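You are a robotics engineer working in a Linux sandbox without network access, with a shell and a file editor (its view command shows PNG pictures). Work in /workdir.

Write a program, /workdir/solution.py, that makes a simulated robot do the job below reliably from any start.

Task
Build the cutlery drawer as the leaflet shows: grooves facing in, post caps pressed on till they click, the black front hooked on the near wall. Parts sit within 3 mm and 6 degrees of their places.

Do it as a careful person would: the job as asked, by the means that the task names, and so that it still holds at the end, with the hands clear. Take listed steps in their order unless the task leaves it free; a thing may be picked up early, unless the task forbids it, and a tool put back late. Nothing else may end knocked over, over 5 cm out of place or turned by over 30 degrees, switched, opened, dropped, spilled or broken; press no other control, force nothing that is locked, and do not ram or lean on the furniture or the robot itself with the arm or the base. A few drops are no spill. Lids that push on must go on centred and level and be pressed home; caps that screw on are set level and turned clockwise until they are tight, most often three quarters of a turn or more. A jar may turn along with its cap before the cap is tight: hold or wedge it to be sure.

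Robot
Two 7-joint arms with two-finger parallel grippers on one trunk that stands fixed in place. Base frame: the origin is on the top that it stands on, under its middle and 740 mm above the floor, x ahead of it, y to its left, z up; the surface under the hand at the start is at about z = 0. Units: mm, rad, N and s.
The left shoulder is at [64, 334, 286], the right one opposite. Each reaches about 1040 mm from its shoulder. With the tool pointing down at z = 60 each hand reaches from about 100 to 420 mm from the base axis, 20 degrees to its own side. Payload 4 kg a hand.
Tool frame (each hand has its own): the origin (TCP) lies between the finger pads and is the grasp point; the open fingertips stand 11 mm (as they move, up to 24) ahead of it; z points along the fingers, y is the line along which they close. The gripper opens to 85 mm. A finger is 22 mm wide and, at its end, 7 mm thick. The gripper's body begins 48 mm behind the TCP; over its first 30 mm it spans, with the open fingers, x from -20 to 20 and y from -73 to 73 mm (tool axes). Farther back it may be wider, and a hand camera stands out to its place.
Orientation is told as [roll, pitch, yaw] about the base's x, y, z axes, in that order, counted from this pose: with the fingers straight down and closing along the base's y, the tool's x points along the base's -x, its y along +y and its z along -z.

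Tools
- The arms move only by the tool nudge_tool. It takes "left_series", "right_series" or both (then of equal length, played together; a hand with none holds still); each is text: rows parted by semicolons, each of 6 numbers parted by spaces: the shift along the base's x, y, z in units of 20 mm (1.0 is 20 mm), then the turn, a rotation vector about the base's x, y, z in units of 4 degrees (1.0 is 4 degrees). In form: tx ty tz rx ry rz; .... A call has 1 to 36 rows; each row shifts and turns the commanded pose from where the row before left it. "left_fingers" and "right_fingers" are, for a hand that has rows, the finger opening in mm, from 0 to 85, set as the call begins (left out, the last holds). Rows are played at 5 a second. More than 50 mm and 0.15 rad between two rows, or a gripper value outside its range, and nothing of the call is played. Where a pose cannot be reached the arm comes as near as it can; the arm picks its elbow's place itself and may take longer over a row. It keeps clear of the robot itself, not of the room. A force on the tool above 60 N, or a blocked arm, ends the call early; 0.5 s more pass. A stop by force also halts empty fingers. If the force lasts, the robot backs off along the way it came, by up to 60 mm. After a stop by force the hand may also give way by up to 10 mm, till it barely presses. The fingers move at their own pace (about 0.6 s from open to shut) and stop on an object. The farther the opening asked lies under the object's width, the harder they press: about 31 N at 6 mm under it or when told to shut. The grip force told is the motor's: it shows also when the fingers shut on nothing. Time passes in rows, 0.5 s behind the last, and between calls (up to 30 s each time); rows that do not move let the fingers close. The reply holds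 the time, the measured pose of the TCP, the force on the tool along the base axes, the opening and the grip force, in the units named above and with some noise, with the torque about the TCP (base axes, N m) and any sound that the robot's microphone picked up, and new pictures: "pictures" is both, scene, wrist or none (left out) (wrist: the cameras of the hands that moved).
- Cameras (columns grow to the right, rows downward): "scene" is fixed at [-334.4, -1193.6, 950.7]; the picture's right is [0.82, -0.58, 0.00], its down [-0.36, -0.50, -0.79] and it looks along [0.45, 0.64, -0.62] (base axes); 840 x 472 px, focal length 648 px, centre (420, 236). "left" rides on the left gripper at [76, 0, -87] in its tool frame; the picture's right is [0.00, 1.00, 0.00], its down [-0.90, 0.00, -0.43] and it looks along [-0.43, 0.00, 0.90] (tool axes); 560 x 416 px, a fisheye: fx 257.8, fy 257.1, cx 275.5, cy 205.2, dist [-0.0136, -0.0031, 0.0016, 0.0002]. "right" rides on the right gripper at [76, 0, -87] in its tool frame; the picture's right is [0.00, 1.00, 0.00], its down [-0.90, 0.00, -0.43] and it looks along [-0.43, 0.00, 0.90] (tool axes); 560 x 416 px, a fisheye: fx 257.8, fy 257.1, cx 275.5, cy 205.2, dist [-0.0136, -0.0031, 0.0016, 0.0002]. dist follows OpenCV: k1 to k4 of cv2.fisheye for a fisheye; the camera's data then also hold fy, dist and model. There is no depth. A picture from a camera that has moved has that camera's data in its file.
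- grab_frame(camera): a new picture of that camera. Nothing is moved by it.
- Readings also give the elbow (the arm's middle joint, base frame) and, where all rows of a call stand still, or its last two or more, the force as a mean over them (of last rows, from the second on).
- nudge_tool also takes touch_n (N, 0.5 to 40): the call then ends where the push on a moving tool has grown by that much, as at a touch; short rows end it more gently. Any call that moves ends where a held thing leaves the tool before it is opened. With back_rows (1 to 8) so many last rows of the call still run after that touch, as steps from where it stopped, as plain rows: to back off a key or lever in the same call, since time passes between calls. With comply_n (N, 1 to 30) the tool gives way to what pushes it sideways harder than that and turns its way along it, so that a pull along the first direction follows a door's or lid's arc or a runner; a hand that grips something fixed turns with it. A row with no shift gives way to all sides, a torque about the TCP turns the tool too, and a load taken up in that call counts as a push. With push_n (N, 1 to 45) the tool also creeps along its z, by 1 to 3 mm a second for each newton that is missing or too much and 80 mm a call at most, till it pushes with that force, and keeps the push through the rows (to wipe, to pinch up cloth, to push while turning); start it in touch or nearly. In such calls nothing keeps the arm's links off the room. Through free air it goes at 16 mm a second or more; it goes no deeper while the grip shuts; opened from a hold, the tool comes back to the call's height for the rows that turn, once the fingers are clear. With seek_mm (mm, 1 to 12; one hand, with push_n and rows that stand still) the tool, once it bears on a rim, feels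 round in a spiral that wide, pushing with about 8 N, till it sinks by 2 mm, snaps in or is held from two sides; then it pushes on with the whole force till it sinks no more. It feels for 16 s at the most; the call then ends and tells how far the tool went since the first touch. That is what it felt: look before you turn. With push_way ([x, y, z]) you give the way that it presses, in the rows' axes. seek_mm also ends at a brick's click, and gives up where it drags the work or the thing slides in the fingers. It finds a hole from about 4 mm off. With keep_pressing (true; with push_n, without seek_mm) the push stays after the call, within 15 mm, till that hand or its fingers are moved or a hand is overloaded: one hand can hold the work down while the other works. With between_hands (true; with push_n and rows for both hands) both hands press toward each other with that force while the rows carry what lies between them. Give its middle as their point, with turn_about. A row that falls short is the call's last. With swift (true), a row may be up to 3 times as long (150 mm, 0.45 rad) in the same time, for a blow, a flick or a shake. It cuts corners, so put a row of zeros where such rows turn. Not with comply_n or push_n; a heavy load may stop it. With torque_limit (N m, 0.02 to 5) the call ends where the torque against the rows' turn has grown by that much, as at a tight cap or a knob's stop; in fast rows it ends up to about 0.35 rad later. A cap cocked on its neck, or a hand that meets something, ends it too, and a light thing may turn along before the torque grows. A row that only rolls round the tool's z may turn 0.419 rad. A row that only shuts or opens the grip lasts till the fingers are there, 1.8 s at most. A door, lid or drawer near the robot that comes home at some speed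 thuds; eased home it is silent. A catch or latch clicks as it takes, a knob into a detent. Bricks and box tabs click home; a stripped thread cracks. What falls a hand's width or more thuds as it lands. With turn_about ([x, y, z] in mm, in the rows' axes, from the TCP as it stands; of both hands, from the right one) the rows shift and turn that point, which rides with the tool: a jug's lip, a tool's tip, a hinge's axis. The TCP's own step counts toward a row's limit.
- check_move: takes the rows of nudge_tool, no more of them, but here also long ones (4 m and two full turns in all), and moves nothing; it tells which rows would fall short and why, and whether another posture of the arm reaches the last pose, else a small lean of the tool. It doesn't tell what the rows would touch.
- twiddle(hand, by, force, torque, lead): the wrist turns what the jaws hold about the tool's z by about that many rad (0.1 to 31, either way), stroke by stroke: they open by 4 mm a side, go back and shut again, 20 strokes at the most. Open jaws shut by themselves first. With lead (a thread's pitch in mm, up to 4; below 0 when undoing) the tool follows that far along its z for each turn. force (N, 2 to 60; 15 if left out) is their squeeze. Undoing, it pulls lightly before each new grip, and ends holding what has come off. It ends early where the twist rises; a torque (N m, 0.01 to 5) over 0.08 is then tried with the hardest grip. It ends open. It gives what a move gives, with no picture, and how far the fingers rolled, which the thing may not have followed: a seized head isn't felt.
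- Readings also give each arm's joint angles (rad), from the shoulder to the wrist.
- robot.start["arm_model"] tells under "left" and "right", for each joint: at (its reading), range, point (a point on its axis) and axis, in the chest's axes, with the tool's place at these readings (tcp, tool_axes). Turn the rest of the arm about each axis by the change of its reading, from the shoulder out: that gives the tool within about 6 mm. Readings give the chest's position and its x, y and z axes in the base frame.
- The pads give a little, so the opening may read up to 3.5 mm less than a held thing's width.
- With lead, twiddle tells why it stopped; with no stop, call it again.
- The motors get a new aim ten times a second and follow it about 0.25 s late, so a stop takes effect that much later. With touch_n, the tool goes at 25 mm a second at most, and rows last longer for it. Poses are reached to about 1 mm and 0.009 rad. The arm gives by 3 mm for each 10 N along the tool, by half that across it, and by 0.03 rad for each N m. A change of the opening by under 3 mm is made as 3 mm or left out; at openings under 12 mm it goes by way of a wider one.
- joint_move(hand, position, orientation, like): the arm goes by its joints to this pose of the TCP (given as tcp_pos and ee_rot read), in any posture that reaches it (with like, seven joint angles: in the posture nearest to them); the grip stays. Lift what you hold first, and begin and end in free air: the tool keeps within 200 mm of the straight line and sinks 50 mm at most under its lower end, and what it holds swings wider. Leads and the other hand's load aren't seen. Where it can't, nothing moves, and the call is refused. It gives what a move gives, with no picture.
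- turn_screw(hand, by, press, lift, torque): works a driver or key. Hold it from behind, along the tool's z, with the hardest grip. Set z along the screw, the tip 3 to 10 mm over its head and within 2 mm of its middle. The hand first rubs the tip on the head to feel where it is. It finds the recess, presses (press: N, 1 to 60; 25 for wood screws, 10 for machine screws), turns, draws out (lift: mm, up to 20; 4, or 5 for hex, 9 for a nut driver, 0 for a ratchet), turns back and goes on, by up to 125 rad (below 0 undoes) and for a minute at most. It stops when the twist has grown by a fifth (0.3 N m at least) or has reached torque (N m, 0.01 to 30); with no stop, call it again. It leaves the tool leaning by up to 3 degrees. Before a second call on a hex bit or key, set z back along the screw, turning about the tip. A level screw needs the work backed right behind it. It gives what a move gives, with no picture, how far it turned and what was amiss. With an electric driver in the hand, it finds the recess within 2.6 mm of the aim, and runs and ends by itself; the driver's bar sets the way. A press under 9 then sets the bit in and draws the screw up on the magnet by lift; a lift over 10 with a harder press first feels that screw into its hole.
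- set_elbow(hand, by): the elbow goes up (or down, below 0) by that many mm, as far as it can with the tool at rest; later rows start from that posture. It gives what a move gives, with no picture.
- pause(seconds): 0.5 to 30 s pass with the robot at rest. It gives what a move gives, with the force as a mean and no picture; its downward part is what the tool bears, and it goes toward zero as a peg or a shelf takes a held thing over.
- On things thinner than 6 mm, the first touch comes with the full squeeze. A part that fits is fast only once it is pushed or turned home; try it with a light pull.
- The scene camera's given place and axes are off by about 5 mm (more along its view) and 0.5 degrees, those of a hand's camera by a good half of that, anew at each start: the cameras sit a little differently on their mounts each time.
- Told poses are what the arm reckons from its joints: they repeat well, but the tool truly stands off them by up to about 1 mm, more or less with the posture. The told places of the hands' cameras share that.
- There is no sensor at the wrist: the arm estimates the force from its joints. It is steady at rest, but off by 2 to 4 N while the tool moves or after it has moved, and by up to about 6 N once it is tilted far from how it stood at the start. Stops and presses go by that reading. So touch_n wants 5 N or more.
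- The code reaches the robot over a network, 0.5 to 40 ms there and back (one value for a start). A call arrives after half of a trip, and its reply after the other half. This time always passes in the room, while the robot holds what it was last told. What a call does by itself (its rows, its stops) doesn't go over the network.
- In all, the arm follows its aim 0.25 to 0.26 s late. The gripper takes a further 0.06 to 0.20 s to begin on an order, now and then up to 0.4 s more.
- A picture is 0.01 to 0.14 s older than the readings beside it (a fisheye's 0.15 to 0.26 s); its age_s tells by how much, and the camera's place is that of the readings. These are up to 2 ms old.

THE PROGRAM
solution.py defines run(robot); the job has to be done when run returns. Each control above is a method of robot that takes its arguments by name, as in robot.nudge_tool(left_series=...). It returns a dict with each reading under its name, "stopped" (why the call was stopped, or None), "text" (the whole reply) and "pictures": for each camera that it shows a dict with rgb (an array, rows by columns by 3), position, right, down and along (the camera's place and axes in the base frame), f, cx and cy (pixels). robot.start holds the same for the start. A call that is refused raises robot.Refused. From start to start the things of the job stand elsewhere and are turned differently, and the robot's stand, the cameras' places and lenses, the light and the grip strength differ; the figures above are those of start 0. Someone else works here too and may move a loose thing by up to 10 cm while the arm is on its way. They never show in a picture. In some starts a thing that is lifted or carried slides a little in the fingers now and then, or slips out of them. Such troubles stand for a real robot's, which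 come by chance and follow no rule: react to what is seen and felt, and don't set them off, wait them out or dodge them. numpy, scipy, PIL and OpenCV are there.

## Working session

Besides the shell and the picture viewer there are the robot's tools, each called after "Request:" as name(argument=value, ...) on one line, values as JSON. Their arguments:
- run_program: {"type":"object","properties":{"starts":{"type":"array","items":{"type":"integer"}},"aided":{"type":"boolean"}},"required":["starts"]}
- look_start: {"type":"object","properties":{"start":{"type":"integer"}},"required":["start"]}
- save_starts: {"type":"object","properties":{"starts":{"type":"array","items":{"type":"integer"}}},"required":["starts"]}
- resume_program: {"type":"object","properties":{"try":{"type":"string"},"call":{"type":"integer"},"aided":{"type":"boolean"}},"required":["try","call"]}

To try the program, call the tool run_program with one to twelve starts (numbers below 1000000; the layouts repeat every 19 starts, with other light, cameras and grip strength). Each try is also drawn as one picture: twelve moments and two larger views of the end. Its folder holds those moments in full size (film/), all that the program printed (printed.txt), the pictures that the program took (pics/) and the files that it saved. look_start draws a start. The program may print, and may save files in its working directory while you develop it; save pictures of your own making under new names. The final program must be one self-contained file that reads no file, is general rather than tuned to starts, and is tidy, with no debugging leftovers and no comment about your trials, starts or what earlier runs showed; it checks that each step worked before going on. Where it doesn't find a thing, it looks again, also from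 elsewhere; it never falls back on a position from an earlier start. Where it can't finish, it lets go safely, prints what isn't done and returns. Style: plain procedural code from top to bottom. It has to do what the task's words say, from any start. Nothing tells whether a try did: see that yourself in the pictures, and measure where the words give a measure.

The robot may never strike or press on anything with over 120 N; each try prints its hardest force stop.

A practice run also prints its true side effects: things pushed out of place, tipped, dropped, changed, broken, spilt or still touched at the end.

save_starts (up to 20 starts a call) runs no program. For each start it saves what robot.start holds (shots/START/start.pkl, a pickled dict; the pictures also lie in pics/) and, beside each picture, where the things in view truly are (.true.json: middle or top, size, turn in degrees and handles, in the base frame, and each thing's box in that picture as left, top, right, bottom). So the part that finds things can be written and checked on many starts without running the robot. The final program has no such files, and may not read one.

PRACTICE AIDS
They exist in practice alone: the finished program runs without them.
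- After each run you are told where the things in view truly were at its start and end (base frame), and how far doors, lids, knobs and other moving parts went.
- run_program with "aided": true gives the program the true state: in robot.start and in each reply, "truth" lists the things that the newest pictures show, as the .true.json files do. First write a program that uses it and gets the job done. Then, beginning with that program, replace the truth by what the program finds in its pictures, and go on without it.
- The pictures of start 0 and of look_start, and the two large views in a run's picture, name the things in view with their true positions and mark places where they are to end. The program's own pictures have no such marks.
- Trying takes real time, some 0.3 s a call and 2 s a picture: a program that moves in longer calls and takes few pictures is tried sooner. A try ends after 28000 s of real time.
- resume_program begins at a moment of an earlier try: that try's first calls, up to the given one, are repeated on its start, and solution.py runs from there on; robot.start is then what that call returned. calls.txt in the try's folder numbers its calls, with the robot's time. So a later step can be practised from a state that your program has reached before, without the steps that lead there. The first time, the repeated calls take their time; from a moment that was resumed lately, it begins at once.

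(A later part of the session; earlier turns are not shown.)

```bash
cd /workdir; cat src/60_fallen.py
```

```text
# ---------------------------------------------------------------- finding a part that has fallen

SHADES = {  # the further tints of a part's shaded sides
    "pale": ["shaded pale"], "brown": ["shaded brown", "deep brown"], "teal": ["shaded teal", "deep teal"],
    "black": ["dark"], "grey": []}
LIKELY, SURE = 0.87, 0.96  # scores of a fit
TELLTALES = {  # lines and patches that look uneven only if the part lies the way round that is supposed
    LONG_DIVIDER: [(x - 9, x + 9, y, y, 33, 33) for x in GROOVES for y in (-3.3, 3.3)],
    CROSS_DIVIDER: [(-9, 9, y, y, 7, 11) for y in (-3.3, 3.3)],
    BIN: [(-35, 35, -23, 23, 56.3, 56.3)],
    CAP: [(-6, 6, -6, 6, -0.3, -0.3)],
    FRONT: [(-20, 20, -35.3, -35.3, 28, 52)] + [(x - 25, x + 25, 30.3, 30.3, 58, 58) for x in (-105, 105)]}


def unexplained(view, form):
    """How much each pixel has the form's colour, and whether it counts: not on the hand or on a known thing."""
    clear = np.zeros(view.rgb.shape[:2], np.uint8)
    cv2.circle(clear[2:-2], (clear.shape[1] // 2, clear.shape[0] // 2), clear.shape[1] // 2 - 12, 1, -1)
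    things = [(other.bulk[int(other is BOTTOM):], at) for other, at in scenery() if form is not BIN or other is BIN]
    things += [([(-48, 48, -48, 48, 0, 150)], pose(*foot)) for foot in robot_feet()]
    for boxes, at in things + [(view.outline, view.tool)]:
        for box in boxes:
            pixels = project(view, apply(at, box_points([box + np.tile((-1.5, 1.5), 3)], 25)))
            cv2.fillConvexPoly(clear, cv2.convexHull(pixels.round().astype(np.int32)), 0)
    tints = [likeness(view, tint) for tint in [form.colour] + SHADES[form.colour]]
    colour = np.max(tints, 0)
    if form is BIN:  # its inside may be too dark to have a colour
        rim = np.maximum(*tints[:2]) > 0.3
        colour = np.maximum(colour, binary_fill_holes(rim) * np.float32(0.7))
    return np.dstack([colour * clear, clear])


def colour_fit(form, maps, turns, middles):
    """For poses, as rotations and middles: how much more of the form's colour lies within its outline than round it."""
    half = form.size / 2 - 1.5 * (form is CAP) * np.array([1, 1, 0])
    edges = shape("", "", form.size, [np.c_[-half, half].ravel()], 30.0).edges
    within = np.random.default_rng(0).uniform(-1, 1, (48, 3)) * half
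    points = np.vstack([within, edges[:, 0] + 3 * (edges[:, 2] + edges[:, 3])])
    points = np.einsum("nij,pj->npi", turns, points) + middles[:, None]
    inner, outer = np.array([0.3, 1]) * 6 * len(maps), np.array([0.3, 1]) * 2 * len(maps)
    for view, image in maps:
        eye = np.einsum("nji,nj->ni", turns, view.camera[:3, 3] - middles)
        facing = np.einsum("pkj,npj->npk", edges[:, 2:], eye[:, None] - edges[:, 0]) > 0
        values = sample(image, project(view, points))
        inner = inner + values[:, :48].sum(1)
        outer = outer + (values[:, 48:] * (facing[..., :1] != facing[..., 1:])).sum(1)
    sunk = np.maximum(np.abs(turns[:, 2]) @ half - middles[:, 2] - 1, 0)
    return inner[:, 0] / inner[:, 1] - outer[:, 0] / outer[:, 1] - 0.03 * sunk


def hot_spots(form, maps, centre, reach, avoid):
    """Points over the workplace near a centre that have the form's colour in all views, unlike their surroundings."""
    count = int(3 * np.prod(reach)) + 30000
    cloud = centre * (1, 1, 0) + np.random.default_rng(0).uniform((-1, -1, 0), (1, 1, 1), (count, 3)) * (*reach, 110)
    cloud = cloud[inside(WORKPLACE, apply(np.linalg.inv(cell.drawer), cloud), 20)]
    for place in avoid:
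        cloud = cloud[np.linalg.norm(cloud[:, :2] - place[:2], axis=1) > 40 + form.size[0] / 2]
    if not len(cloud):
        raise Lost("the %s is not on its part of the bench" % form.name)
    heat = np.zeros(len(cloud))
    for view, image in maps:
        colour = image[..., 0] + 0.3 * (1 - image[..., 1])
        heat += sample(colour - cv2.GaussianBlur(colour, (0, 0), form.size[2] / 2), project(view, cloud))
    return cloud[np.argsort(-heat)[:1000]]


def colour_maps(form, views):
    return [(view, unexplained(view, form)) for view in views]


def likely_poses(form, maps, centre, reach, avoid=(), level=False):
    """The poses, turned anyhow or lying level, in which a part near the centre best explains the views' colours."""
    chance, half = np.random.default_rng(0), form.size / 2
    middles = np.tile(hot_spots(form, maps, centre, reach, avoid), (5, 1))
    angles = Rotation.random(len(middles), random_state=0).as_euler("xyz")
    if level:
        angles[:, :2] = np.round(angles[:, :2] / (np.pi / 2)) * np.pi / 2
    turns = Rotation.from_euler("xyz", angles).as_matrix()
    best = np.argsort(-colour_fit(form, maps, turns, middles))[:48]
    turns, middles = turns[best], middles[best]
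    levers = np.hypot(np.roll(half, 1), np.roll(half, 2))
    for step, size in enumerate(np.geomspace(min(14, half[0] / 2), 0.4, 24)):
        moves = chance.normal(0, size, (len(middles), 30, 6)) * (chance.random((len(middles), 30, 6)) < 0.5)
        moves[:, 0] = 0
        moves[:, :10, 0] *= half[0] / half[2]  # a long part may be far out along its length
        moves[..., 3:] *= (np.abs(turns[:, None, 2]) if level else 1) / levers
        tried = turns[:, None] @ Rotation.from_rotvec(moves[..., 3:].reshape(-1, 3)).as_matrix().reshape(-1, 30, 3, 3)
        places = middles[:, None] + np.einsum("nij,nkj->nki", turns, moves[..., :3])
        scores = colour_fit(form, maps, tried.reshape(-1, 3, 3), places.reshape(-1, 3)).reshape(-1, 30)
        kept = np.argsort(-scores.max(1))[:max(6, 48 - 4 * step)]
        turns, middles = (values[kept, scores[kept].argmax(1)] for values in (tried, places))
    poses = np.tile(np.eye(4), (len(turns), 1, 1))
    poses[:, :3, :3], poses[:, :3, 3] = turns, middles
    trace("colour", np.round(np.sort(scores.max(1))[::-1][:6], 2), np.round(middles[0]), np.round(np.arcsin(turns[0][2].clip(-1, 1)) / DEG))
    return [Part(form, at @ pose(z=-half[2]), score) for at, score in zip(poses, scores[kept].max(1))]


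def middle_of(part):
    return apply(part.at, (0, 0, part.form.size[2] / 2))


def turned_over(form, at, rx=0.0, ry=0.0, rz=0.0):
    """The pose turned about the part's middle."""
    return at @ pose(0, 0, form.size[2] / 2, rx, ry, rz) @ pose(z=-form.size[2] / 2)


def lookalikes(form, at):
    """The poses in which the form has the same outline."""
    if form is BIN:
        return [turned_over(form, at, rx=k * np.pi / 2) for k in range(4)]
    return [at] + [turned_over(form, at, *np.pi * axis) for axis in np.eye(3)[:1 if form is CAP else 3]]


def lowest(form, at):
    points = form.edges[:, 0] if form is CAP else box_points(form.bulk, 300)
    return apply(at, points)[:, 2].min()


def levelled(form, at):
    """The pose set level where it nearly is, and not under the bench."""
    up, half = at[2, :3], form.size / 2
    flat = unit(up * (np.abs(up) * np.hypot(half, half[np.abs(up).argmax()]) > 3))
    at = turned_over(form, at, *np.cross(flat, up))
    return raised(at, max(0, -lowest(form, at)))


def unevenness(form, at, views):
    """How uneven the form's telltales look in this pose: above 0 if it is the right way round."""
    found = []
    for view, box in itertools.product(views, TELLTALES.get(form, ())):
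        points = apply(at, box_points([box], 2))
        points = points[visible(view, points, scenery() + [(form, at)])]
        if len(points) > 15:
            shades = np.log(sample(view.rgb, project(view, points)) / cell.white[view.hand] + 0.05)
            found.append(min(shades.std(0).mean(), 0.3) - 0.1)
    return sum(found) / (len(found) + 1)


def fit_anyhow(form, at, maps):
    """Fits a part's edges to the views, however it lies. Returns it, with how well it fits as its score."""
    views, others, half = [view for view, _ in maps], scenery(), form.size / 2
    spread = np.r_[2, 2, 2, 2 / np.hypot(np.roll(half, 1), np.roll(half, 2))]
    spread[3:] *= (3, 3, 0) if form is CAP else 1

    def placed(values):
        return at @ pose(*values[:3]) @ turned_over(form, np.eye(4), *values[3:])

    values, _, found = settle(lambda v: [(view, form, placed(v), others) for view in views], np.zeros(6), spread,
                              (10, 6, 3, 2) if form is BIN else (5, 3, 2))
    part = Part(form, placed(values))
    points = apply(part.at, box_points(form.boxes, 8))
    sunk = sum(inside(other.boxes, apply(np.linalg.inv(place), points), -2.5).mean() for other, place in others)
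    colour = colour_fit(form, maps, part.at[None, :3, :3], middle_of(part)[None])[0]
    part.score = found.sum() / (len(found) + 10) + colour / 2 + 0.03 * min(lowest(form, part.at) + 2, 0) - 3 * sunk
    trace("fit", np.round(middle_of(part)), np.round(np.arcsin(part.at[2, :3]) / DEG), round(found.mean(), 2), len(found), colour, unevenness(form, part.at, views), sunk, lowest(form, part.at), part.score)
    return part


def look_round(centre, radius, height, angles):
    """Views of a place from round about, with the camera on the far side of the hand."""
    hand, turns = nearest_hand(centre), np.arange(-2, 3) * 0.6
    return look_about([(hand, apply(pose(*centre, rz=angle), (radius, 0, 0)), height, angle + turns)
                       for angle in angles])


def pin_down(form, views, middle, up):
    """The part that lies anyhow near a point, fitted to close views by its colour and then by its edges.
    Where the views do not tell which way round it is, its z is taken to be nearest to up."""
    def best_of(poses):
        return max((fit_anyhow(form, at, maps) for at in poses), key=lambda part: part.score)

    maps, poses = colour_maps(form, views), []
    for level in (False, True):
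        rough = likely_poses(form, maps, middle, 20 + form.size[[0, 0]] / 3, level=level)
        poses += [find.at for find in rough[:2 if form is BIN else 5] if find.score > rough[0].score - 0.1]
    if form is CAP:
        rests = [pose()] + [pose(rz=k * np.pi / 4) @ pose(ry=np.pi / 2) for k in range(4)]
        poses += [pose(*middle_of(rough[0])) @ rest @ pose(z=-form.size[2] / 2) for rest in rests]
    part = best_of([same for at in poses for same in (lookalikes(form, at) if form is BIN else [at])])
    if form in RAILS:  # colours tell least how a board is rolled about its long edges
        part = best_of([part.at @ pose(z=edge, rx=roll * DEG) @ pose(z=-edge)
                        for edge in (0, form.size[2]) for roll in range(-30, 31, 10)])
    part = max((fit_anyhow(form, at, maps) for at in lookalikes(form, part.at)),
               key=lambda way: way.score + 2 * unevenness(form, way.at, views) + 0.06 * way.at[:3, 2] @ up)
    trace("located", form.name, np.round(middle_of(part), 1), np.round(np.arcsin(part.at[2, :3]) / DEG), part.score, rough[0].score)
    return part


def places_to_look(lost):
    """Where a lost part was seen last, if it was, and then the places round there that have its colour."""
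    middle, tried = middle_of(lost), []
    if lost.score:
        yield middle
    maps = colour_maps(lost.form, look_round(middle, 60, 250, np.arange(4) * np.pi / 2))
    for _ in range(3):
        tried.append(middle_of(likely_poses(lost.form, maps, middle, (230, 230), tried)[0]))
        yield tried[-1]


def locate(lost):
    """Finds a part that may lie anyhow near where it was last known."""
    form, finds = lost.form, []
    radius = 55 if form in (CAP, BIN) else 25 + form.size[0] / 8
    for middle in places_to_look(lost):
        for _ in range(2):
            angles = np.arange(1, 8, 2) * np.pi / 4 + len(finds) * np.pi / 6
            views = look_round(middle, radius, 125 + middle[2] / 2 + form.size[0] / 6, angles)
            finds.append(pin_down(form, views, middle, lost.at[:3, 2]))
            centred, middle = np.linalg.norm((middle_of(finds[-1]) - middle)[:2]) < radius, middle_of(finds[-1])
            if finds[-1].score > SURE and centred:
                break
        if max(find.score for find in finds) > SURE:
            break
    part = max(finds, key=lambda part: part.score)
    if part.score < LIKELY:
        raise Lost("the %s is not found where it was lost" % form.name)
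    if form.cuts and part.at[2, 2] < 0:  # a wall is the same either way up
        part.at = turned_over(form, part.at, ry=np.pi)
    return Part(form, levelled(form, part.at), part.score)


# ---------------------------------------------------------------- standing a fallen part up

def pinch_planes(form):
    """Planes between opposite faces that the fingers can pinch: the pose of each, its half sizes and the width."""
    length, thickness, height = form.size
    planes = [(pose(z=height / 2), length / 2, height / 2, thickness),
              (pose(z=height / 2, rx=np.pi / 2), length / 2, thickness / 2, height)]
    if form is CAP:
        planes[:1] = [(pose(z=height / 2, rz=turn * DEG), 4, height / 2, thickness) for turn in range(0, 180, 15)]
    if form is FRONT:  # or by its handle
        planes.append((pose(0, -30, 40, rx=np.pi / 2), 40, 5, 10))
    if form is BIN:  # or lengthwise, or by one of its walls
        planes.append((pose(z=height / 2, rz=np.pi / 2), thickness / 2, height / 2, length))
        planes += [(pose(0, side * 26.4, height / 2), length / 2, height / 2, 2.2) for side in (-1, 1)]
        planes += [(pose(side * 38.4, 0, height / 2, rz=np.pi / 2), thickness / 2, height / 2, 2.2) for side in (-1, 1)]
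    return planes


@cache
def pinches(form):
    """All grips that leave the hand clear of the part itself: cost, the tool's pose in the part's frame and width."""
    found, own, angles = [], [(form, np.eye(4))], np.arange(0, 360, 15) * DEG
    for plane, half_x, half_z, width in pinch_planes(form):
        offsets = (0, -28, 28, -45, 45) if half_x > 60 else (0, -18, 18) if half_x > 30 else (0, -5, 5)
        points = hand_points(min(85, width + 18))
        for offset, angle, depth, side in itertools.product(offsets, angles, (22, 15, 8.5, 5), (0, np.pi)):
            out = min(half_x / (abs(np.sin(angle)) + 1e-9), half_z / (abs(np.cos(angle)) + 1e-9))
            tips = plane @ pose(offset, ry=angle) @ pose(z=out - depth, rz=side)
            lever = abs(apply(tips, (0, 0, depth / 2))[0])
            grip = tips @ DOWN @ pose(z=-finger_lead(width))
            if lever < 50 and depth < 2 * out + 12 and has_room(grip, points, own, 0.5, -np.inf):
                found.append(((22 - depth) / 8 + lever / 18 + max(0, width - 67) / 4 + 2 * (width < 3), grip, width))
    return sorted(found, key=lambda pinch: pinch[0])


def has_room(tool, points, things, margin=2.0, bench=-3.0):
    """Whether the points of a hand that comes along its own axis to this pose clear the bench and the things."""
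    points = np.concatenate([apply(tool @ pose(z=-back), points) for back in (0, 6, 17, 30, 45)])
    low = points[points[:, 2] < 130]
    return points[:, 2].min() > bench and not any(
        inside(form.bulk, apply(np.linalg.inv(at), low), margin).any()
        for form, at in things if np.linalg.norm(at[:2, 3] - tool[:2, 3]) < 350)


def slant(tool):
< truncated lines 269-275 >
...me to a part in this pose, and to lift it."""
    tool, points, things = at @ plan.grip, hand_points(plan.wide), scenery(plan.part)
    start = backed(tool, 45)
    stops = tool, start, raised(tool, 125), raised(start, 80)
    return (has_room(tool, points, things, 1 if plan.wide < plan.width + 8 else 2)
            and not bumps(start, points, things + [(plan.form, at)])
            and all(np.isfinite(easy(plan.hand, stop, points)) for stop in stops))


def takes(part, choice=None):
    """The plans by which a hand can take a part as it lies, with any pinch or one of a choice, the best first."""
    plans, hull = [], hand_points(45)[::11]
    spares = {18: 0, 6: 4} if part.form is CAP else {18: 0}  # how much wider the fingers open, and its cost
    for (cost, grip, width), hand in itertools.product(pinches(part.form) if choice is None else choice, HANDS):
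        tool = part.at @ grip
        if slant(tool) < np.inf:
            cost += slant(tool) + easy(hand, tool, hull) + 3 * sum(alike(tool, other) for other in cell.shunned)
            plans += [SimpleNamespace(cost=cost + spares[spare], part=part, form=part.form, hand=hand, grip=grip,
                                      width=width, wide=min(85, width + spare)) for spare in spares]
    for plan in cheapest_first(plans):
        can_shut = has_room(part.at @ plan.grip, hand_points(plan.width), scenery(part), 0.0, -0.7)
        if can_shut and accessible(plan, part.at):
            yield plan


def lands(form, rest, grip, width):
    """Whether a grip can set the form down in this attitude without the fingertips getting there first."""
    return slant(rest @ grip) < np.inf and apply(rest @ grip, (0, 0, finger_lead(width)))[2] > lowest(form, rest) + 0.5


def gap_between(first, second):
    """How far two parts are apart, seen from above."""
    clouds = [apply(part.at, box_points(part.form.bulk[:1], 25))[:, :2] for part in (first, second)]
    return cKDTree(clouds[0]).query(clouds[1])[0].min()


def free_places(form, rest):
    """Poses, each with a cost, in which the form could be set down in this attitude: in a rack or on the bare bench."""
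    taken = cKDTree(np.concatenate([apply(at, box_points(hull_of(other.bulk), 12))[:, :2] for other, at in scenery()]))
    rest, found = raised(rest, -lowest(form, rest)), []
    footprint = apply(rest, box_points(form.bulk, 20))
    for x, y, yaw in itertools.product(range(-280, 81, 45), range(-520, 456, 65), range(0, 360, 30)):
        local = pose(x, y, rz=yaw * DEG)
        place = cell.drawer @ local
        room = min(50, taken.query(apply(place, footprint)[:, :2], distance_upper_bound=50)[0].min())
        reach = min(np.linalg.norm(place[:2, 3] - shoulder[:2]) for shoulder in cell.shoulder.values())
        if room > 18 and inside(WORKPLACE, apply(local, footprint)).all():
            found.append((2 + (50 - room) / 15 + abs(reach - 400) / 80, place @ rest))
    for slot in cell.slots:
        empty = not any(overlaps(slot, part.form, part.at) for part in cell.loose)
        if empty and slot.form is form and lean_of(rest) < DEG:
            found += [(0, slot.at), (0, slot.at @ HALF_TURN)]
    return [(cost, at) for cost, at in found if all(gap_between(Part(form, at), part) > 70 for part in cell.astray)]


def laden_points(plan, width):
    """A few points of the hand at this opening, then of the part in it."""
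    own = apply(np.linalg.inv(plan.grip), box_points(plan.form.bulk, 40))
    return np.concatenate([hand_points(width)[::11], own])


def place_for(plan, places, usable):
    """The easiest of the places to which the plan's hand can bring the part and that is usable afterwards, or None."""
    hull = laden_points(plan, plan.wide)
    costs = [cost + easy(plan.hand, at @ plan.grip, hull) + np.linalg.norm((at - plan.part.at)[:2, 3]) / 600
             for cost, at in places]
    fitting = (places[k][1] for k in np.argsort(costs) if costs[k] < np.inf and accessible(plan, places[k][1]))
    return next((at for at in itertools.islice(fitting, 6) if usable(Part(plan.form, at))), None)


def meeting_pose(giver, taker):
    """A pose of the part in mid-air at which both hands can have their grips on it, or None."""
    left, right = sorted((giver, taker), key=lambda plan: plan.hand)
    up, across = -unit(left.grip[:3, 2] + right.grip[:3, 2]), unit(right.grip[:3, 2] - left.grip[:3, 2])
    frame = pose(*(left.grip[:3, 3] + right.grip[:3, 3]) / 2)
    frame[:3, :3] = np.c_[np.cross(across, up), across, up]
    hull = laden_points(giver, 85)
    poses = [pose(x, y, z, rz=yaw * DEG) @ pose(ry=pitch * DEG) @ np.linalg.inv(frame) for x, y, z, yaw, pitch
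             in itertools.product((300, 360, 240), (0, -90, 90), (180, 240), (0, -25, 25), (0, -20))]
    costs = [sum(easy(plan.hand, backed(at @ plan.grip, by), hull if plan is giver and not by else hull[:60])
                 for plan in (giver, taker) for by in (0, 110))
             + (np.inf if lowest(giver.form, at) < 115 else at[2, 3] / 200) for at in poses]
    return poses[np.argmin(costs)] if np.isfinite(min(costs)) else None


def takers(giver):
    """The plans by which the other hand can take the part over, from above its top, the best first."""
    form, other = giver.form, HANDS[giver.hand == "left"]
    first = cKDTree(np.concatenate([apply(giver.grip, hand_points(width)) for width in (giver.width, giver.wide)]))
    for cost, grip, width in pinches(form):
        if cost < 3.5 and grip[2, 2] < -0.8 and -0.45 < grip[:3, 2] @ giver.grip[:3, 2] < 0.35 and width < 70:
            if all(apart(first, apply(backed(grip, by), hand_points(width + 30)), 14) for by in (0, 30)):
                yield SimpleNamespace(part=giver.part, form=form, hand=other, grip=grip, width=width, wide=width + 30)


def can_be_fitted(part):
    return any(plan_grip(part, seat) for seat in free_seats(part.form))


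def plan_standing(part, plans=None):
    """The plan, with its target, by which one hand stands the part up, or None."""
    choice = [(cost + slant(grip), grip, width) for cost, grip, width in pinches(part.form)
              if lands(part.form, np.eye(4), grip, width)]
    for plan in itertools.islice(plans or takes(part, choice), 6):
        plan.target = place_for(plan, free_places(part.form, np.eye(4)), can_be_fitted)
        if plan.target is not None:
            return plan
    return None


def plan_upright(part):
    """Plans for one hand, or for one and then the other, that stand the part up, or None."""
    direct = plan_standing(part)
    if direct:
        return [direct]
    for giver in itertools.islice(takes(part), 0 if part.form is CAP else 25):
        for taker in itertools.islice(takers(giver), 4):
            giver.target = meeting_pose(giver, taker)
            if giver.target is not None and plan_standing(part, [taker]):
                return [giver, taker]
    return None


def attitudes(form, grip, width, upside_down):
    """The attitudes in which a grip can lay the form on its side, or on its top."""
    across, along, found = grip[:3, 1], grip[:3, 2], []
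    side = np.cross((0, 0, 1), across) if abs(across[2]) < 0.1 else np.eye(3)[np.abs(along).argmax()]
    for up in np.outer((1, -1), np.eye(3)[2] if upside_down else side):
        rest = np.eye(4)
        rest[:3, :3] = np.cross(across, up), across, up
        steady = upside_down or form in (BIN, CAP) or (form in BOARDS and abs(up[1]) > 0.5)
        if steady and up[2] < 0.5 and abs(up @ across) < 0.1 and -up @ along > np.cos(50 * DEG):
            found.append(rest)
    return [rest for rest in found if lands(form, rest, grip, width)]


def rests(part, upside_down=False):
    """The plans that can lay the part on its side, or on its top, each with that attitude."""
    choice = [pinch for pinch in pinches(part.form) if attitudes(part.form, *pinch[1:], upside_down)]
    for plan in takes(part, choice):
        for rest in attitudes(part.form, plan.grip, plan.width, upside_down):
            yield plan, rest


def plan_rescue(part):
    """Plans that stand the part up, or else lay it better for that, or None."""
    plans = plan_upright(part)
    if plans:
        return plans
    for upside_down, usable in ((False, plan_upright), (True, lambda laid: plan_upright(laid) or any(rests(laid)))):
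        for plan, rest in itertools.islice(rests(part, upside_down), 8):
            plan.target = place_for(plan, free_places(part.form, rest), usable)
            if plan.target is not None:
                return [plan]
    return None


def overhangs(other, part):
    points = apply(between(other.at, part.at), box_points(part.form.boxes, 5))
    return inside(other.form.bulk - (0, 0, 0, 0, 100, 0), points, -2).any()


def plan_clearing(others):
    """The plan that moves the first of these parts that a hand can take out of the way, or None."""
    return next(([plan] for plan in map(plan_standing, others) if plan), None)


def slides(part):
    """Shifts, none of them uphill, to where a part that lies in a tight place could be taken; the shortest first."""
    form, axis = part.form, np.abs(part.at[2, :3]).argmax()
    flat = turned_over(form, part.at, *np.cross(np.eye(3)[axis] * np.sign(part.at[2, axis]), part.at[2, :3]))
    rest = max(flat, part.at, key=lambda at: lowest(form, at))
    choice = sorted((pinch for pinch in pinches(form) if lands(form, rest, *pinch[1:])),
                    key=lambda pinch: pinch[0] + 10 * slant(rest @ pinch[1]))[:60]
    column = hull_of(form.bulk) + np.kron(np.eye(3)[axis], (-300, 300))
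    ground = np.concatenate([apply(at, box_points(other.bulk, 6)) for other, at in scenery(part)])
    levels = dict.fromkeys(np.arange(0, 360, 15 if form is CAP else 30) * DEG, np.inf)
    for length, angle in itertools.product(np.arange(16) * (3 if form is CAP else 12), list(levels)):
        shift = pose(*apply(pose(rz=angle), (length, 0, 0)))
        level = ground[inside(column, apply(np.linalg.inv(shift @ flat), ground), -2.5), 2].max(initial=0)
        at = shift @ (raised(rest, level - lowest(form, rest)) if level < middle_of(part)[2] + 2 else part.at)
        blocked = level > levels[angle] + 1 or inside(form.bulk, apply(np.linalg.inv(at), ground), -2.5).any()
        levels[angle] = -np.inf if blocked and length else level
        if length and not blocked and any(takes(Part(form, at), choice)):
            yield shift


def plan_sliding(part):
    """The hand that can slide a part free with its shut fingertips pressed on it, and its first and last pose."""
    middle, points, things = middle_of(part), hand_points(0), scenery(part)
    own = apply(part.at, box_points(part.form.boxes, 4))
    top = pose(*middle[:2], own[np.linalg.norm((own - middle)[:, :2], axis=1) < 8, 2].max())
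    touches = [(hand, tool) for hand, tool in fingertips_on(dict.fromkeys(HANDS, top))
               if has_room(raised(tool, 6), points, [(part.form, part.at)])]
    in_vain = sum(np.linalg.norm(place - middle) < 3 for place in cell.slid)
    for shift in itertools.islice(slides(part), 2 * in_vain, None):
        for hand, start in touches:
            end = pose(*3 * unit(shift[:3, 3])) @ shift @ start  # the arm gives by that much
            if (all(np.isfinite(easy(hand, tool, points)) for tool in (end, raised(end, 90), raised(start, 90)))
                    and all(has_room(tool, points, things, 1) for tool in [start] + steps(start, end, 8))):
                return hand, start, end
    raise Trouble("no hand can stand the fallen %s up" % part.form.name)


def slide_free(part):
    """Slides a part that no hand can take to where there is room."""
    hand, start, end = plan_sliding(part)
    trace("!slide", part.form.name, hand, np.round(unpose(start), 2), np.round((end - start)[:2, 3], 1))
    cell.slid.append(middle_of(part))
    travel(hand, raised(start, 60), fingers=0)
    glide(hand, raised(start, 12), 12, touch_n=7)
    glide(hand, raised(start, -6), 2, touch_n=7)
    if abs(measured(hand)[2, 3] - start[2, 3]) < 5:
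        glide(hand, at_height(end, cell.aim[hand][2, 3]), 4, push_n=8, push_way=[0, 0, -1], touch_n=20)
        part.at = pose(*(measured(hand) - start)[:2, 3]) @ part.at
    cell.aim[hand] = measured(hand)
    glide(hand, backed(cell.aim[hand], 60), 12)
    anchor(hand)


def lift_fallen(load):
    hand, tool = load.hand, load.part.at @ load.grip
    cell.shunned.append(tool)  # should this fail, another grip is tried
    travel(hand, backed(tool, 45), fingers=load.wide)
    if not reach_in(load):
        raise Trouble("the fingers met something on their way to the fallen %s" % load.form.name)
    close_on(load)
    ease_up(load, load.origin[2, 3] + 25, 12, (45, 0))
    carry(load, steps(cell.aim[hand], raised(tool, 110), 25))


def hand_over(giver, taker):
    """Passes the load from one hand to the other in mid-air."""
    transport(giver, giver.target)
    taker.part = Part(giver.form, measured(giver.hand) @ giver.held)
    travel(taker.hand, backed(taker.part.at @ taker.grip, 80), fingers=taker.wide, alone=False)
    if reach_in(taker):
        close_on(taker)
    cell.load, free = (taker, giver) if cell.load is taker and holds(taker) else (giver, taker)
    let_go(free, 90)
    park(free.hand, alone=False)
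    if free is taker:
        raise Trouble("the other hand did not get hold of the %s" % giver.form.name)
    taker.origin = taker.target


def retrieve():
    """Finds the part that last went astray. If it neither stands nor is home in its seat, it is stood up."""
    lost = cell.astray.pop()
    for seat in free_seats(CAP) if lost.form is CAP else ():
        if np.linalg.norm(between(cell.drawer @ seat, lost.at)[:2, 3]) < 40 and cap_is_home(seat):
            cell.built.append((CAP, seat))
            return
    part = locate(lost)
    form, upright, at = part.form, lean_of(part.at) < 5 * DEG, between(cell.drawer, part.at)
    seats = [seat for seat in free_seats(form) if upright and np.linalg.norm(seat[:3, 3] - at[:3, 3]) < 3]
    if seats and (form is not CAP or cap_is_home(seats[0])):
        cell.built.append((form, seats[0]))
    elif upright and abs(part.at[2, 3] - footing(part)) < 3.5 and can_be_fitted(part):
        cell.loose.append(Part(form, pose(*part.at[:3, 3], rz=heading(part.at))))
    else:
        rescue = plan_rescue(part)
        cell.astray.append(part)
        near = [other for other in cell.loose if gap_between(other, part) < 70]
        near.sort(key=lambda other: gap_between(other, part))
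        plans = plan_clearing(other for other in near if overhangs(other, part)) or rescue or plan_clearing(near)
        if not plans:
            slide_free(part)
            return
        for plan in plans: trace("rescue", plan.form.name, plan.hand, plan.width, np.round(unpose(plan.grip), 2), np.round(unpose(plan.target), 2))
        lift_fallen(plans[0])
        if plans[1:]:
            hand_over(*plans)
        set_down(plans[-1], plans[-1].target)
        cell.astray.append(Part(plans[-1].form, plans[-1].target, 1.0))
```

```bash
cd /workdir; sed -n 262,280p src/60_fallen.py; echo -------; diff -r src_028 src | head -330
```

```text
    low = points[points[:, 2] < 130]
    return points[:, 2].min() > bench and not any(
        inside(form.bulk, apply(np.linalg.inv(at), low), margin).any()
        for form, at in things if np.linalg.norm(at[:2, 3] - tool[:2, 3]) < 350)


def slant(tool):
    """The cost of holding the tool at a slant, and infinite where that is too flat."""
    lean = lean_of(tool @ DOWN)
    return (lean / (35 * DEG)) ** 2 if lean < 64 * DEG else np.inf


def accessible(plan, at):
    """Whether the hand has the reach and the room to come to a part in this pose, and to lift it."""
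    tool, points, things = at @ plan.grip, hand_points(plan.wide), scenery(plan.part)
    start = backed(tool, 45)
    stops = tool, start, raised(tool, 125), raised(start, 80)
    return (has_room(tool, points, things, 1 if plan.wide < plan.width + 8 else 2)
            and not bumps(start, points, things + [(plan.form, at)])
-------
diff -r src_028/40_arms.py src/40_arms.py
29a30
> @cache
316c317
<     cell.built, cell.loose, cell.slots, cell.shunned, cell.searched = [], [], [], [], []
---
>     cell.built, cell.loose, cell.slots, cell.shunned, cell.searched, cell.slid = [], [], [], [], [], []
diff -r src_028/50_steps.py src/50_steps.py
568,569c568,569
< def cap_is_home(seat):
<     """Feels with shut fingertips for a cap left on this peg and presses it. Returns whether it is there and home."""
---
> def fingertips_on(places):
>     """The hands and poses, easiest first, that have the lowest edge of the shut fingertips on that hand's place."""
572,575c572,582
<         tips = pose(z=CAP.size[2], rz=turn) @ pose(ry=tilt) @ pose(-10 * np.sign(tilt))  # their lowest edge on the cap
<         tool = cell.drawer_for[hand] @ seat @ tips @ DOWN @ pose(z=-finger_lead(0))
<         touches.append((easy(hand, tool, hand_points(0)) + 6 * abs(tilt), hand, tool))
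<     _, hand, tool = min(touches, key=lambda touch: touch[0])
---
>         tips = places[hand] @ pose(rz=turn) @ pose(ry=tilt) @ pose(-10 * np.sign(tilt))
>         tool = tips @ DOWN @ pose(z=-finger_lead(0))
>         touches.append(SimpleNamespace(cost=easy(hand, tool, hand_points(0)) + 6 * abs(tilt), hand=hand, tool=tool))
>     if not cheapest_first(touches):
>         raise Trouble("no hand can feel there")
>     return [(touch.hand, touch.tool) for touch in cheapest_first(touches)]
> 
> 
> def cap_is_home(seat):
>     """Feels with shut fingertips for a cap left on this peg and presses it. Returns whether it is there and home."""
>     hand, tool = fingertips_on({hand: cell.drawer_for[hand] @ seat @ pose(z=CAP.size[2]) for hand in HANDS})[0]
diff -r src_028/60_fallen.py src/60_fallen.py
261a262
>     low = points[points[:, 2] < 130]
263c264
<         inside(form.bulk, apply(np.linalg.inv(at), points[points[:, 2] < 130]), margin).any()
---
>         inside(form.bulk, apply(np.linalg.inv(at), low), margin).any()
278c279,280
<     return (has_room(tool, points, things) and not bumps(start, points, things + [(plan.form, at)])
---
>     return (has_room(tool, points, things, 1 if plan.wide < plan.width + 8 else 2)
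>             and not bumps(start, points, things + [(plan.form, at)])
282,283c284,285
< def takes(part, to_stand=False):
<     """The plans by which a hand can take a part as it lies, the best first."""
---
> def takes(part, choice=None):
>     """The plans by which a hand can take a part as it lies, with any pinch or one of a choice, the best first."""
285c287,288
<     for (cost, grip, width), hand in itertools.product(pinches(part.form), HANDS):
---
>     spares = {18: 0, 6: 4} if part.form is CAP else {18: 0}  # how much wider the fingers open, and its cost
>     for (cost, grip, width), hand in itertools.product(pinches(part.form) if choice is None else choice, HANDS):
287,291c290,293
<         cost += slant(tool) + (slant(grip) if to_stand else 0)
<         if cost < np.inf:
<             cost += easy(hand, tool, hull) + 3 * sum(alike(tool, other) for other in cell.shunned)
<             plans.append(SimpleNamespace(cost=cost, part=part, form=part.form, hand=hand, grip=grip, width=width,
<                                          wide=min(85, width + 18)))
---
>         if slant(tool) < np.inf:
>             cost += slant(tool) + easy(hand, tool, hull) + 3 * sum(alike(tool, other) for other in cell.shunned)
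>             plans += [SimpleNamespace(cost=cost + spares[spare], part=part, form=part.form, hand=hand, grip=grip,
>                                       width=width, wide=min(85, width + spare)) for spare in spares]
297a300,304
> def lands(form, rest, grip, width):
>     """Whether a grip can set the form down in this attitude without the fingertips getting there first."""
>     return slant(rest @ grip) < np.inf and apply(rest @ grip, (0, 0, finger_lead(width)))[2] > lowest(form, rest) + 0.5
> 
> 
369c376,378
<     for plan in itertools.islice(plans or takes(part, to_stand=True), 6):
---
>     choice = [(cost + slant(grip), grip, width) for cost, grip, width in pinches(part.form)
>               if lands(part.form, np.eye(4), grip, width)]
>     for plan in itertools.islice(plans or takes(part, choice), 6):
389,394c398,403
< def rests(part, upside_down=False):
<     """The plans that can lay the part on its side, or on its top, each with that attitude."""
<     for plan, sign in itertools.product(itertools.islice(takes(part), 400), (1, -1)):
<         across, along = plan.grip[:3, 1], plan.grip[:3, 2]
<         side = np.cross((0, 0, 1), across) if abs(across[2]) < 0.1 else np.eye(3)[np.abs(along).argmax()]
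<         up, rest = sign * (np.eye(3)[2] if upside_down else side), np.eye(4)
---
> def attitudes(form, grip, width, upside_down):
>     """The attitudes in which a grip can lay the form on its side, or on its top."""
>     across, along, found = grip[:3, 1], grip[:3, 2], []
>     side = np.cross((0, 0, 1), across) if abs(across[2]) < 0.1 else np.eye(3)[np.abs(along).argmax()]
>     for up in np.outer((1, -1), np.eye(3)[2] if upside_down else side):
>         rest = np.eye(4)
396c405
<         steady = upside_down or part.form in (BIN, CAP) or (part.form in BOARDS and abs(up[1]) > 0.5)
---
>         steady = upside_down or form in (BIN, CAP) or (form in BOARDS and abs(up[1]) > 0.5)
397a407,415
>             found.append(rest)
>     return [rest for rest in found if lands(form, rest, grip, width)]
> 
> 
> def rests(part, upside_down=False):
>     """The plans that can lay the part on its side, or on its top, each with that attitude."""
>     choice = [pinch for pinch in pinches(part.form) if attitudes(part.form, *pinch[1:], upside_down)]
>     for plan in takes(part, choice):
>         for rest in attitudes(part.form, plan.grip, plan.width, upside_down):
423a442,494
> def slides(part):
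>     """Shifts, none of them uphill, to where a part that lies in a tight place could be taken; the shortest first."""
>     form, axis = part.form, np.abs(part.at[2, :3]).argmax()
>     flat = turned_over(form, part.at, *np.cross(np.eye(3)[axis] * np.sign(part.at[2, axis]), part.at[2, :3]))
>     rest = max(flat, part.at, key=lambda at: lowest(form, at))
>     choice = sorted((pinch for pinch in pinches(form) if lands(form, rest, *pinch[1:])),
>                     key=lambda pinch: pinch[0] + 10 * slant(rest @ pinch[1]))[:60]
>     column = hull_of(form.bulk) + np.kron(np.eye(3)[axis], (-300, 300))
>     ground = np.concatenate([apply(at, box_points(other.bulk, 6)) for other, at in scenery(part)])
>     levels = dict.fromkeys(np.arange(0, 360, 15 if form is CAP else 30) * DEG, np.inf)
>     for length, angle in itertools.product(np.arange(16) * (3 if form is CAP else 12), list(levels)):
>         shift = pose(*apply(pose(rz=angle), (length, 0, 0)))
>         level = ground[inside(column, apply(np.linalg.inv(shift @ flat), ground), -2.5), 2].max(initial=0)
>         at = shift @ (raised(rest, level - lowest(form, rest)) if level < middle_of(part)[2] + 2 else part.at)
>         blocked = level > levels[angle] + 1 or inside(form.bulk, apply(np.linalg.inv(at), ground), -2.5).any()
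>         levels[angle] = -np.inf if blocked and length else level
>         if length and not blocked and any(takes(Part(form, at), choice)):
>             yield shift
> 
> 
> def plan_sliding(part):
>     """The hand that can slide a part free with its shut fingertips pressed on it, and its first and last pose."""
>     middle, points, things = middle_of(part), hand_points(0), scenery(part)
>     own = apply(part.at, box_points(part.form.boxes, 4))
>     top = pose(*middle[:2], own[np.linalg.norm((own - middle)[:, :2], axis=1) < 8, 2].max())
>     touches = [(hand, tool) for hand, tool in fingertips_on(dict.fromkeys(HANDS, top))
>                if has_room(raised(tool, 6), points, [(part.form, part.at)])]
>     in_vain = sum(np.linalg.norm(place - middle) < 3 for place in cell.slid)
>     for shift in itertools.islice(slides(part), 2 * in_vain, None):
>         for hand, start in touches:
>             end = pose(*3 * unit(shift[:3, 3])) @ shift @ start  # the arm gives by that much
>             if (all(np.isfinite(easy(hand, tool, points)) for tool in (end, raised(end, 90), raised(start, 90)))
>                     and all(has_room(tool, points, things, 1) for tool in [start] + steps(start, end, 8))):
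>                 return hand, start, end
>     raise Trouble("no hand can stand the fallen %s up" % part.form.name)
> 
> 
> def slide_free(part):
>     """Slides a part that no hand can take to where there is room."""
>     hand, start, end = plan_sliding(part)
>     trace("!slide", part.form.name, hand, np.round(unpose(start), 2), np.round((end - start)[:2, 3], 1))
>     cell.slid.append(middle_of(part))
>     travel(hand, raised(start, 60), fingers=0)
>     glide(hand, raised(start, 12), 12, touch_n=7)
>     glide(hand, raised(start, -6), 2, touch_n=7)
>     if abs(measured(hand)[2, 3] - start[2, 3]) < 5:
>         glide(hand, at_height(end, cell.aim[hand][2, 3]), 4, push_n=8, push_way=[0, 0, -1], touch_n=20)
>         part.at = pose(*(measured(hand) - start)[:2, 3]) @ part.at
>     cell.aim[hand] = measured(hand)
>     glide(hand, backed(cell.aim[hand], 60), 12)
>     anchor(hand)
> 
> 
471c542,543
<             raise Trouble("no hand can stand the fallen %s up" % form.name)
---
>             slide_free(part)
>             return
```

```bash
cd /workdir; cat dev/mc.py; echo ------; cat dev/x12.py; echo -----; cat dev/cl.py; echo ----; cat dev/x14.py; cat src/70_run.py
```

```text
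# own physics model of the bench: drops parts and asks the planner what it would do
from ds import *
import ds, mujoco, time
NS=ds.__dict__
BASE={0:'027_start145'}
STATES={}
for f in sorted(glob.glob('/workdir/runs/027_start*/s00.pkl')): STATES[f.split('/')[-2]]=f
def q(T): x,y,z,w=Rotation.from_matrix(T[:3,:3]).as_quat(); return 'pos="%g %g %g" quat="%g %g %g %g"'%(*(T[:3,3]/1000),w,x,y,z)
def boxg(b,extra=''):
    b=np.array(b,float)/1000; return '<geom type="box" pos="%g %g %g" size="%g %g %g" %s/>'%(*((b[0::2]+b[1::2])/2),*np.maximum((b[1::2]-b[0::2])/2,1e-4),extra)
def geoms(form):
    if form is CAP: return '<geom type="cylinder" pos="0 0 0.0075" size="0.012 0.0075" density="900"/>'
    return ''.join(boxg(b) for b in form.bulk)
def racks(D):
    out=[]
    for x in (-130,-30):
        out.append((x-10,x+10,-401,-175,0,4)); cuts=[(-376,3.7),(-332,3.7),(-288,3.7),(-244,5.7),(-200,5.7)]
        ends=[-401]+[c+s*w for c,w in cuts for s in(-1,1)]+[-175]
        out+=[(x-10,x+10,a,b,4,14) for a,b in zip(ends[::2],ends[1::2])]
    for y in (285,365):
        out.append((-163,85,y-10,y+10,0,4)); cuts=[(-125.3,8.7),(-50,5.7),(5,5.7),(60,3.7)]
        ends=[-163]+[c+s*w for c,w in cuts for s in(-1,1)]+[85]
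        out+=[(a,b,y-10,y+10,4,14) for a,b in zip(ends[::2],ends[1::2])]
    return '<body %s>%s</body>'%(q(D),''.join(boxg(b) for b in out))
class World:
    def __init__(s,parts,mu=0.6,finger=False):
        D=at_height(cell.drawer,0); s.parts=parts
        x='<mujoco><option timestep="0.001" cone="elliptic"/><default><geom density="600" friction="%g 0.005 0.0001" solref="0.005 0.8"/></default><worldbody><geom type="plane" size="3 3 1"/>'%mu
        x+=racks(D)+'<body %s>%s</body>'%(q(D),geoms(BOTTOM))
        for f,l in cell.built: x+='<body %s>%s</body>'%(q(D@l),geoms(f))
        ys,xs=cell.leaflets
        for y0,y1,xx in zip(ys[::10],ys[10::10],xs[5::10]): x+='<body %s>%s</body>'%(q(D),boxg((xx+6,xx+12,y0,y1,0,200)))
        for p in robot_feet(): x+='<geom type="cylinder" pos="%g %g 0.1" size="0.045 0.1"/>'%tuple(p/1000)
        for p in parts: x+='<body %s><freejoint/>%s</body>'%(q(p.at),geoms(p.form))
        if finger: x+='<body><joint type="slide" axis="1 0 0"/><joint type="slide" axis="0 1 0"/><joint type="slide" axis="0 0 1"/><joint type="hinge" axis="0 0 1"/><geom type="box" size="0.011 0.007 0.02" pos="0 0 0.02" friction="1.0" mass="0.5"/></body>'
        s.m=mujoco.MjModel.from_xml_string(x+'</worldbody></mujoco>'); s.d=mujoco.MjData(s.m)
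    def run(s,t):
        mujoco.mj_step(s.m,s.d,int(t*1000))
    def pose(s,k):
        v=s.d.qpos[7*k:7*k+7]; T=pose(*(v[:3]*1000)); T[:3,:3]=Rotation.from_quat(np.r_[v[4:],v[3]]).as_matrix(); return T
ORDER=[(f,s) for f in SEATS for s in SEATS[f]]
def setup(seed,steps=range(15)):
    rng=np.random.default_rng(seed)
    run=sorted(STATES)[rng.integers(len(STATES))]
    restore(pickle.load(open(STATES[run],'rb'))); cell.reading={}; cell.shunned=[]; cell.astray=[]; cell.load=None
    D=at_height(cell.drawer,0); n=int(rng.choice(list(steps)))
    # parts at their nominal slots
    nominal=[(LONG_WALL,pose(x,325,4,rz=np.pi/2)) for x in(-50,5)]+[(LONG_DIVIDER,pose(60,325,4,rz=np.pi/2)),(FRONT,pose(-125.3,325,4,rz=-np.pi/2))]
    nominal+=[(SHORT_WALL,pose(-80,y,4)) for y in(-200,-244)]+[(CROSS_DIVIDER,pose(-80,y,4)) for y in(-288,-332,-376)]
    cell.slots=[Part(f,D@a) for f,a in nominal]
    cell.loose=[Part(f,D@a) for f,a in nominal]+[Part(p.form,at_height(p.at,0)) for p in cell.loose if p.form in(BIN,CAP)]
    cell.built=[]
    for f,seat in ORDER[:n]:
        c=in_stock(f); cell.loose.remove(c[rng.integers(len(c))]); cell.built.append((f,seat))
    f,seat=ORDER[n]; c=in_stock(f); part=c[rng.integers(len(c))]; cell.loose.remove(part)
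    lift=rng.random()<0.65
    if lift:
        at=raised(part.at,rng.uniform(45,100)); vel=np.array([0,0,0.1])
    else:
        way=(D@seat)[:3,3]-part.at[:3,3]; way[2]=0; t=rng.uniform(0.05,0.9)
        at=at_height(pose(*way*t)@part.at@pose(rz=t*rng.choice([0,0,np.pi,-np.pi])*(1 if f is not BIN else rng.random())),108); vel=unit(way)*0.2
    at=turned_over(f,at,*rng.normal(0,(0.04,0.08,0.03)))@pose(*rng.normal(0,1.5,3))
    W=World([Part(f,at)]+cell.loose,rng.uniform(0.4,0.8))
    W.d.qvel[:3]=vel+rng.normal(0,0.02,3); W.d.qvel[3:6]=rng.normal(0,0.7,3)
    W.run(2.0)
    moved=[p for k,p in enumerate(cell.loose) if np.abs(W.pose(k+1)-p.at)[:3,3].max()>6 or lean_of(W.pose(k+1))>8*DEG]
    return W,f,n,lift,moved
def found(form,at):
    if form.cuts and at[2,2]<0: at=turned_over(form,at,ry=np.pi)
    return Part(form,levelled(form,at),1.1)
class Done(Exception): pass
def describe(part):
    return '%s %s up %s'%(part.form.name,np.round(apply(np.linalg.inv(cell.drawer),middle_of(part))).astype(int),np.round(np.arcsin(part.at[2,:3].clip(-1,1))/DEG).astype(int))
def drag(part,start,end):
    """Slides the part in the model with a fingertip that presses with about 8 N."""
    parts=[part]+cell.loose; mu=np.random.uniform(0.4,0.7)
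    W=World(parts,mu,finger=True); d,m=W.d,W.m; k=7*len(parts); j=6*len(parts)
    tip=apply(start,(0,0,finger_lead(0))); way=(end-start)[:3,3]; way=way-3*unit(way)
    d.qpos[k:k+3]=(tip+(0,0,8))/1000; d.qpos[k+3]=heading(start); n=int(np.linalg.norm(way)/20*1000)
    for i in range(-600,n+200):
        goal=(tip+way*np.clip(i/n,0,1))/1000
        f=np.clip(6000*(goal[:2]-d.qpos[k:k+2]),-20,20)-150*d.qvel[j:j+2]
        d.qfrc_applied[j:j+4]=*f,9.81*0.5-8-250*d.qvel[j+2],2*(heading(start)-d.qpos[k+3])-0.01*d.qvel[j+3]
        mujoco.mj_step(m,d)
    d.qpos[k+2]=1; d.qvel[j:]=0; W.run(0.25); d.qpos[k+2]=100; d.qvel[j:]=0; W.run(1)
    return found(part.form,W.pose(0))
def outcome(part):
    """What retrieve() would do, with clearing moves carried out in the model only."""
    log=[]; cell.slid=[]
    def lift(plan): log.append(plan); raise Done()
    def slide(part):
        log.append(plan_sliding(part)); cell.slid.append(middle_of(part)); raise Done()
    NS['lift_fallen']=lift; NS['slide_free']=slide; NS['locate']=lambda lost: lost; NS['cap_is_home']=lambda seat: False; NS['trace']=lambda *a: None
    steps=''
    for _ in range(8):
        cell.astray=[part]
        try: retrieve(); return steps+'stands'
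        except Trouble: return steps+'DEAD'
        except Done:
            plan=log[-1]
            if isinstance(plan,tuple):
                before=middle_of(part); part=drag(part,*plan[1:])
                steps+='slide(%d,%d>%d,%d)+'%(*(plan[2]-plan[1])[:2,3],*(middle_of(part)-before)[:2]); continue
            if plan.part is part: return steps+'rescue'
            plan.part.at=plan.target; steps+='clear+'
    return steps+'LOOP'
if __name__=='__main__':
    for seed in (range(int(sys.argv[1]),int(sys.argv[2])) if len(sys.argv)==3 else map(int,sys.argv[1:])):
        t=time.time(); W,f,n,lift,moved=setup(seed); part=found(f,W.pose(0))
        d=describe(part)
        print(seed,n,'lift' if lift else 'carry',outcome(part),d,'moved',[p.form.name for p in moved],'%.0fs'%(time.time()-t),flush=True)
------
from cl import *
V=resurvey('028_start153','027_start134',15)
print([(v.n,v.hand[0],*np.round(v.tool[:3,3]).astype(int).tolist()) for v in V])
for p in cell.loose: print(p.form.name,np.round(unpose(p.at),1))
cell.loose=[p for p in cell.loose if p.form not in (SHORT_WALL,LONG_WALL)]
cell.built=[(LONG_WALL,s) for s in SEATS[LONG_WALL]]+[(SHORT_WALL,SEATS[SHORT_WALL][0])]
for k in (0,4,8):
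    W=V[len(V)-4-k:len(V)-k]
    part=pin_down(SHORT_WALL,W,np.array([324,-2,20.]),np.array([0,0,1.]))
    if part.at[2,2]<0: part.at=turned_over(SHORT_WALL,part.at,ry=np.pi)
    part=Part(SHORT_WALL,levelled(SHORT_WALL,part.at),part.score)
    print(np.round(part.at,2)); T=list(takes(part)); print(len(T), bool(plan_rescue(part)))
-----
# views and state from the pictures of a clean run
from ds import *
import json
CAM=np.eye(4); CAM[:3,:3]=np.array([[0,1,0],[-0.9023,0,-0.4311],[-0.4311,0,0.9023]]).T; CAM[:3,3]=CAMERA
def picviews(run):
    out=[]
    for f in sorted(glob.glob(f'/workdir/runs/{run}/pics/*.png')):
        n,h=os.path.basename(f)[:-4].split('_')
        if n=='000': continue
        p=json.load(open(f[:-4]+'.json')); p['rgb']=cv2.imread(f)[...,::-1]
        told=np.eye(4); told[:3]=np.array([p[k] for k in ("right","down","along","position")]).T
        v=make_view(h,p,told@np.linalg.inv(CAM),85); v.n=int(n); v.u8=p['rgb']; out.append(v)
    return out
def resurvey(run,like,count):
    restore(pickle.load(open(f'/workdir/runs/{like}/s00.pkl','rb')))
    cell.mount={h:np.eye(4) for h in HANDS}; cell.loose=[]; cell.slots=[]; cell.built=[]; cell.reading={}
    V=picviews(run); S=V[:count]
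    for h in HANDS[::-1]: calibrate(h,[v for v in S if v.hand==h])
    cell.leaflets=leaflet_edge(S); take_stock(S,cell.drawer@pose(-100,-40),(620,1300))
    cell.slots=[p for p in cell.loose if p.form in RAILS]
    for v in V: v.camera=v.told@cell.mount[v.hand]
    return V
----
from mc import *
NS['trace']=lambda *a: None
W,f,n,lift,moved=setup(216)
if sys.argv[1]=='a':
  for xy in ((-200,-60),(-150,-250),(30,-300)):
    part=found(CAP,cell.drawer@pose(*xy,7.5,rx=np.pi)@pose(z=-7.5)); t=time.time()
    T=list(takes(part)); print(xy,len(T),'first 45deg at',[k for k,p in enumerate(T) if lean_of(part.at@p.grip@DOWN)>40*DEG][:1],len(list(rests(part))),'%.0fs'%(time.time()-t),flush=True)
else:
  things=scenery()
  for spare,margin in ((18,2),(8,2),(8,1),(6,1),(8,0)):
    print('spare',spare,'margin',margin)
    P=hand_points(24+spare)
    for y in (-32,-96):
      row=''
      for x in range(16,74,2):
        at=cell.drawer@pose(-x,y,12)
        ok=[d for d in (8.5,5,4) if any(has_room(at@pose(z=15-d,rz=t*DEG)@DOWN@pose(z=-finger_lead(24)),P,things,margin) for t in range(0,180,15))]
        row+='%d:%s '%(x,max(ok)) if ok else ''
      print('  ',y,row,flush=True)


# ---------------------------------------------------------------- the whole job

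def put_aside(load):
    """Sets the load down at a free place away from where it was taken."""
    rest = pose(*-load.origin[:3, 3]) @ load.origin
    places = [(cost, at) for cost, at in free_places(load.form, rest)
              if np.linalg.norm((at - load.origin)[:2, 3]) > 100]
    at = place_for(load, places, lambda part: True)
    if at is None:
        raise Trouble("there is no place to put the %s down" % load.form.name)
    set_down(load, at)
    cell.astray.append(Part(load.form, at, 1.0))


def free_hands():
    """Puts down what is held, or notes where it was lost, and lifts both hands clear."""
    load = cell.load
    for put_down in (put_back, put_back, put_aside):
        if cell.load and holds(load):
            with suppress(Trouble):
                put_down(load)
    if cell.load and holds(load):
        raise Trouble("the %s cannot be put down" % load.form.name)
    if cell.load:
        cell.astray.append(Part(load.form, measured(load.hand) @ load.held))
        trace("LOST", np.round(middle_of(cell.astray[-1])))
        let_go(load)
    for hand in HANDS:
        if measured(hand)[2, 3] < 130:
            glide(hand, at_height(measured(hand), 130), 12)
            anchor(hand)


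def recover(form, trouble, attempt):
    """After a step that did not work out: frees the hands, and finds and stands up what has gone astray."""
    free_hands()
    if isinstance(trouble, Lost):
        maps = colour_maps(form, search_bench(attempt))
        find = likely_poses(form, maps, cell.drawer[:3, 3] - (100, 0, 0), (250, 600), cell.searched)[0]
        if find.score > 0.42 or len(in_stock(form)) < len(free_seats(form)):
            cell.astray.append(find)
            cell.searched.append(middle_of(find))
    for _ in range(8):
        if cell.astray:
            retrieve()
    if cell.astray:
        raise Trouble("the %s cannot be stood up" % cell.astray[-1].form.name)


def fit_part(form):
    """Fits one part of this form, trying again where a step fails."""
    trouble, count = None, len(free_seats(form))
    for attempt in range(12):
        try:
            recover(form, trouble, attempt)
            if len(free_seats(form)) < count:  # it was found in its seat
                return
            load = approach(form)
            pick_up(load)
            goal = take_aim(load)
            if not (press_on(load, goal) if form is CAP else lower(load, goal, 1 + 0.15 * min(attempt, 4))):
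                raise Trouble("the %s does not go into its place" % form.name)
            let_go(load, 0, 40)
            if not seated(load.hand, form, load.seat):
                cell.astray.append(Part(form, goal, 1.0))
                raise Trouble("the %s is not seen in its place" % form.name)
            cell.built.append((form, load.seat))
            return
        except Trouble as error:
            trace("TROUBLE", error)
            print("Setback:", error)
            trouble = error
    raise trouble


def finish():
    """Lets go of what is held, takes both hands clear and tells what is not built in."""
    try:
        free_hands()
    except Trouble as trouble:
        print("Not done:", trouble)
    for hand in HANDS:
        try:
            park(hand)
        except Trouble as trouble:
            print("Not done:", trouble)
    missing = [form.name for form in SEATS for _ in free_seats(form)]
    print("Not built in: " + ", ".join(missing) if missing else "The drawer is built.")


def run(robot):
    try:
        wake(robot)
        survey()
        for form in SEATS:
            while free_seats(form):
                fit_part(form)
    except Trouble as trouble:
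        print("Not done:", trouble)
    finally:
        finish()
```

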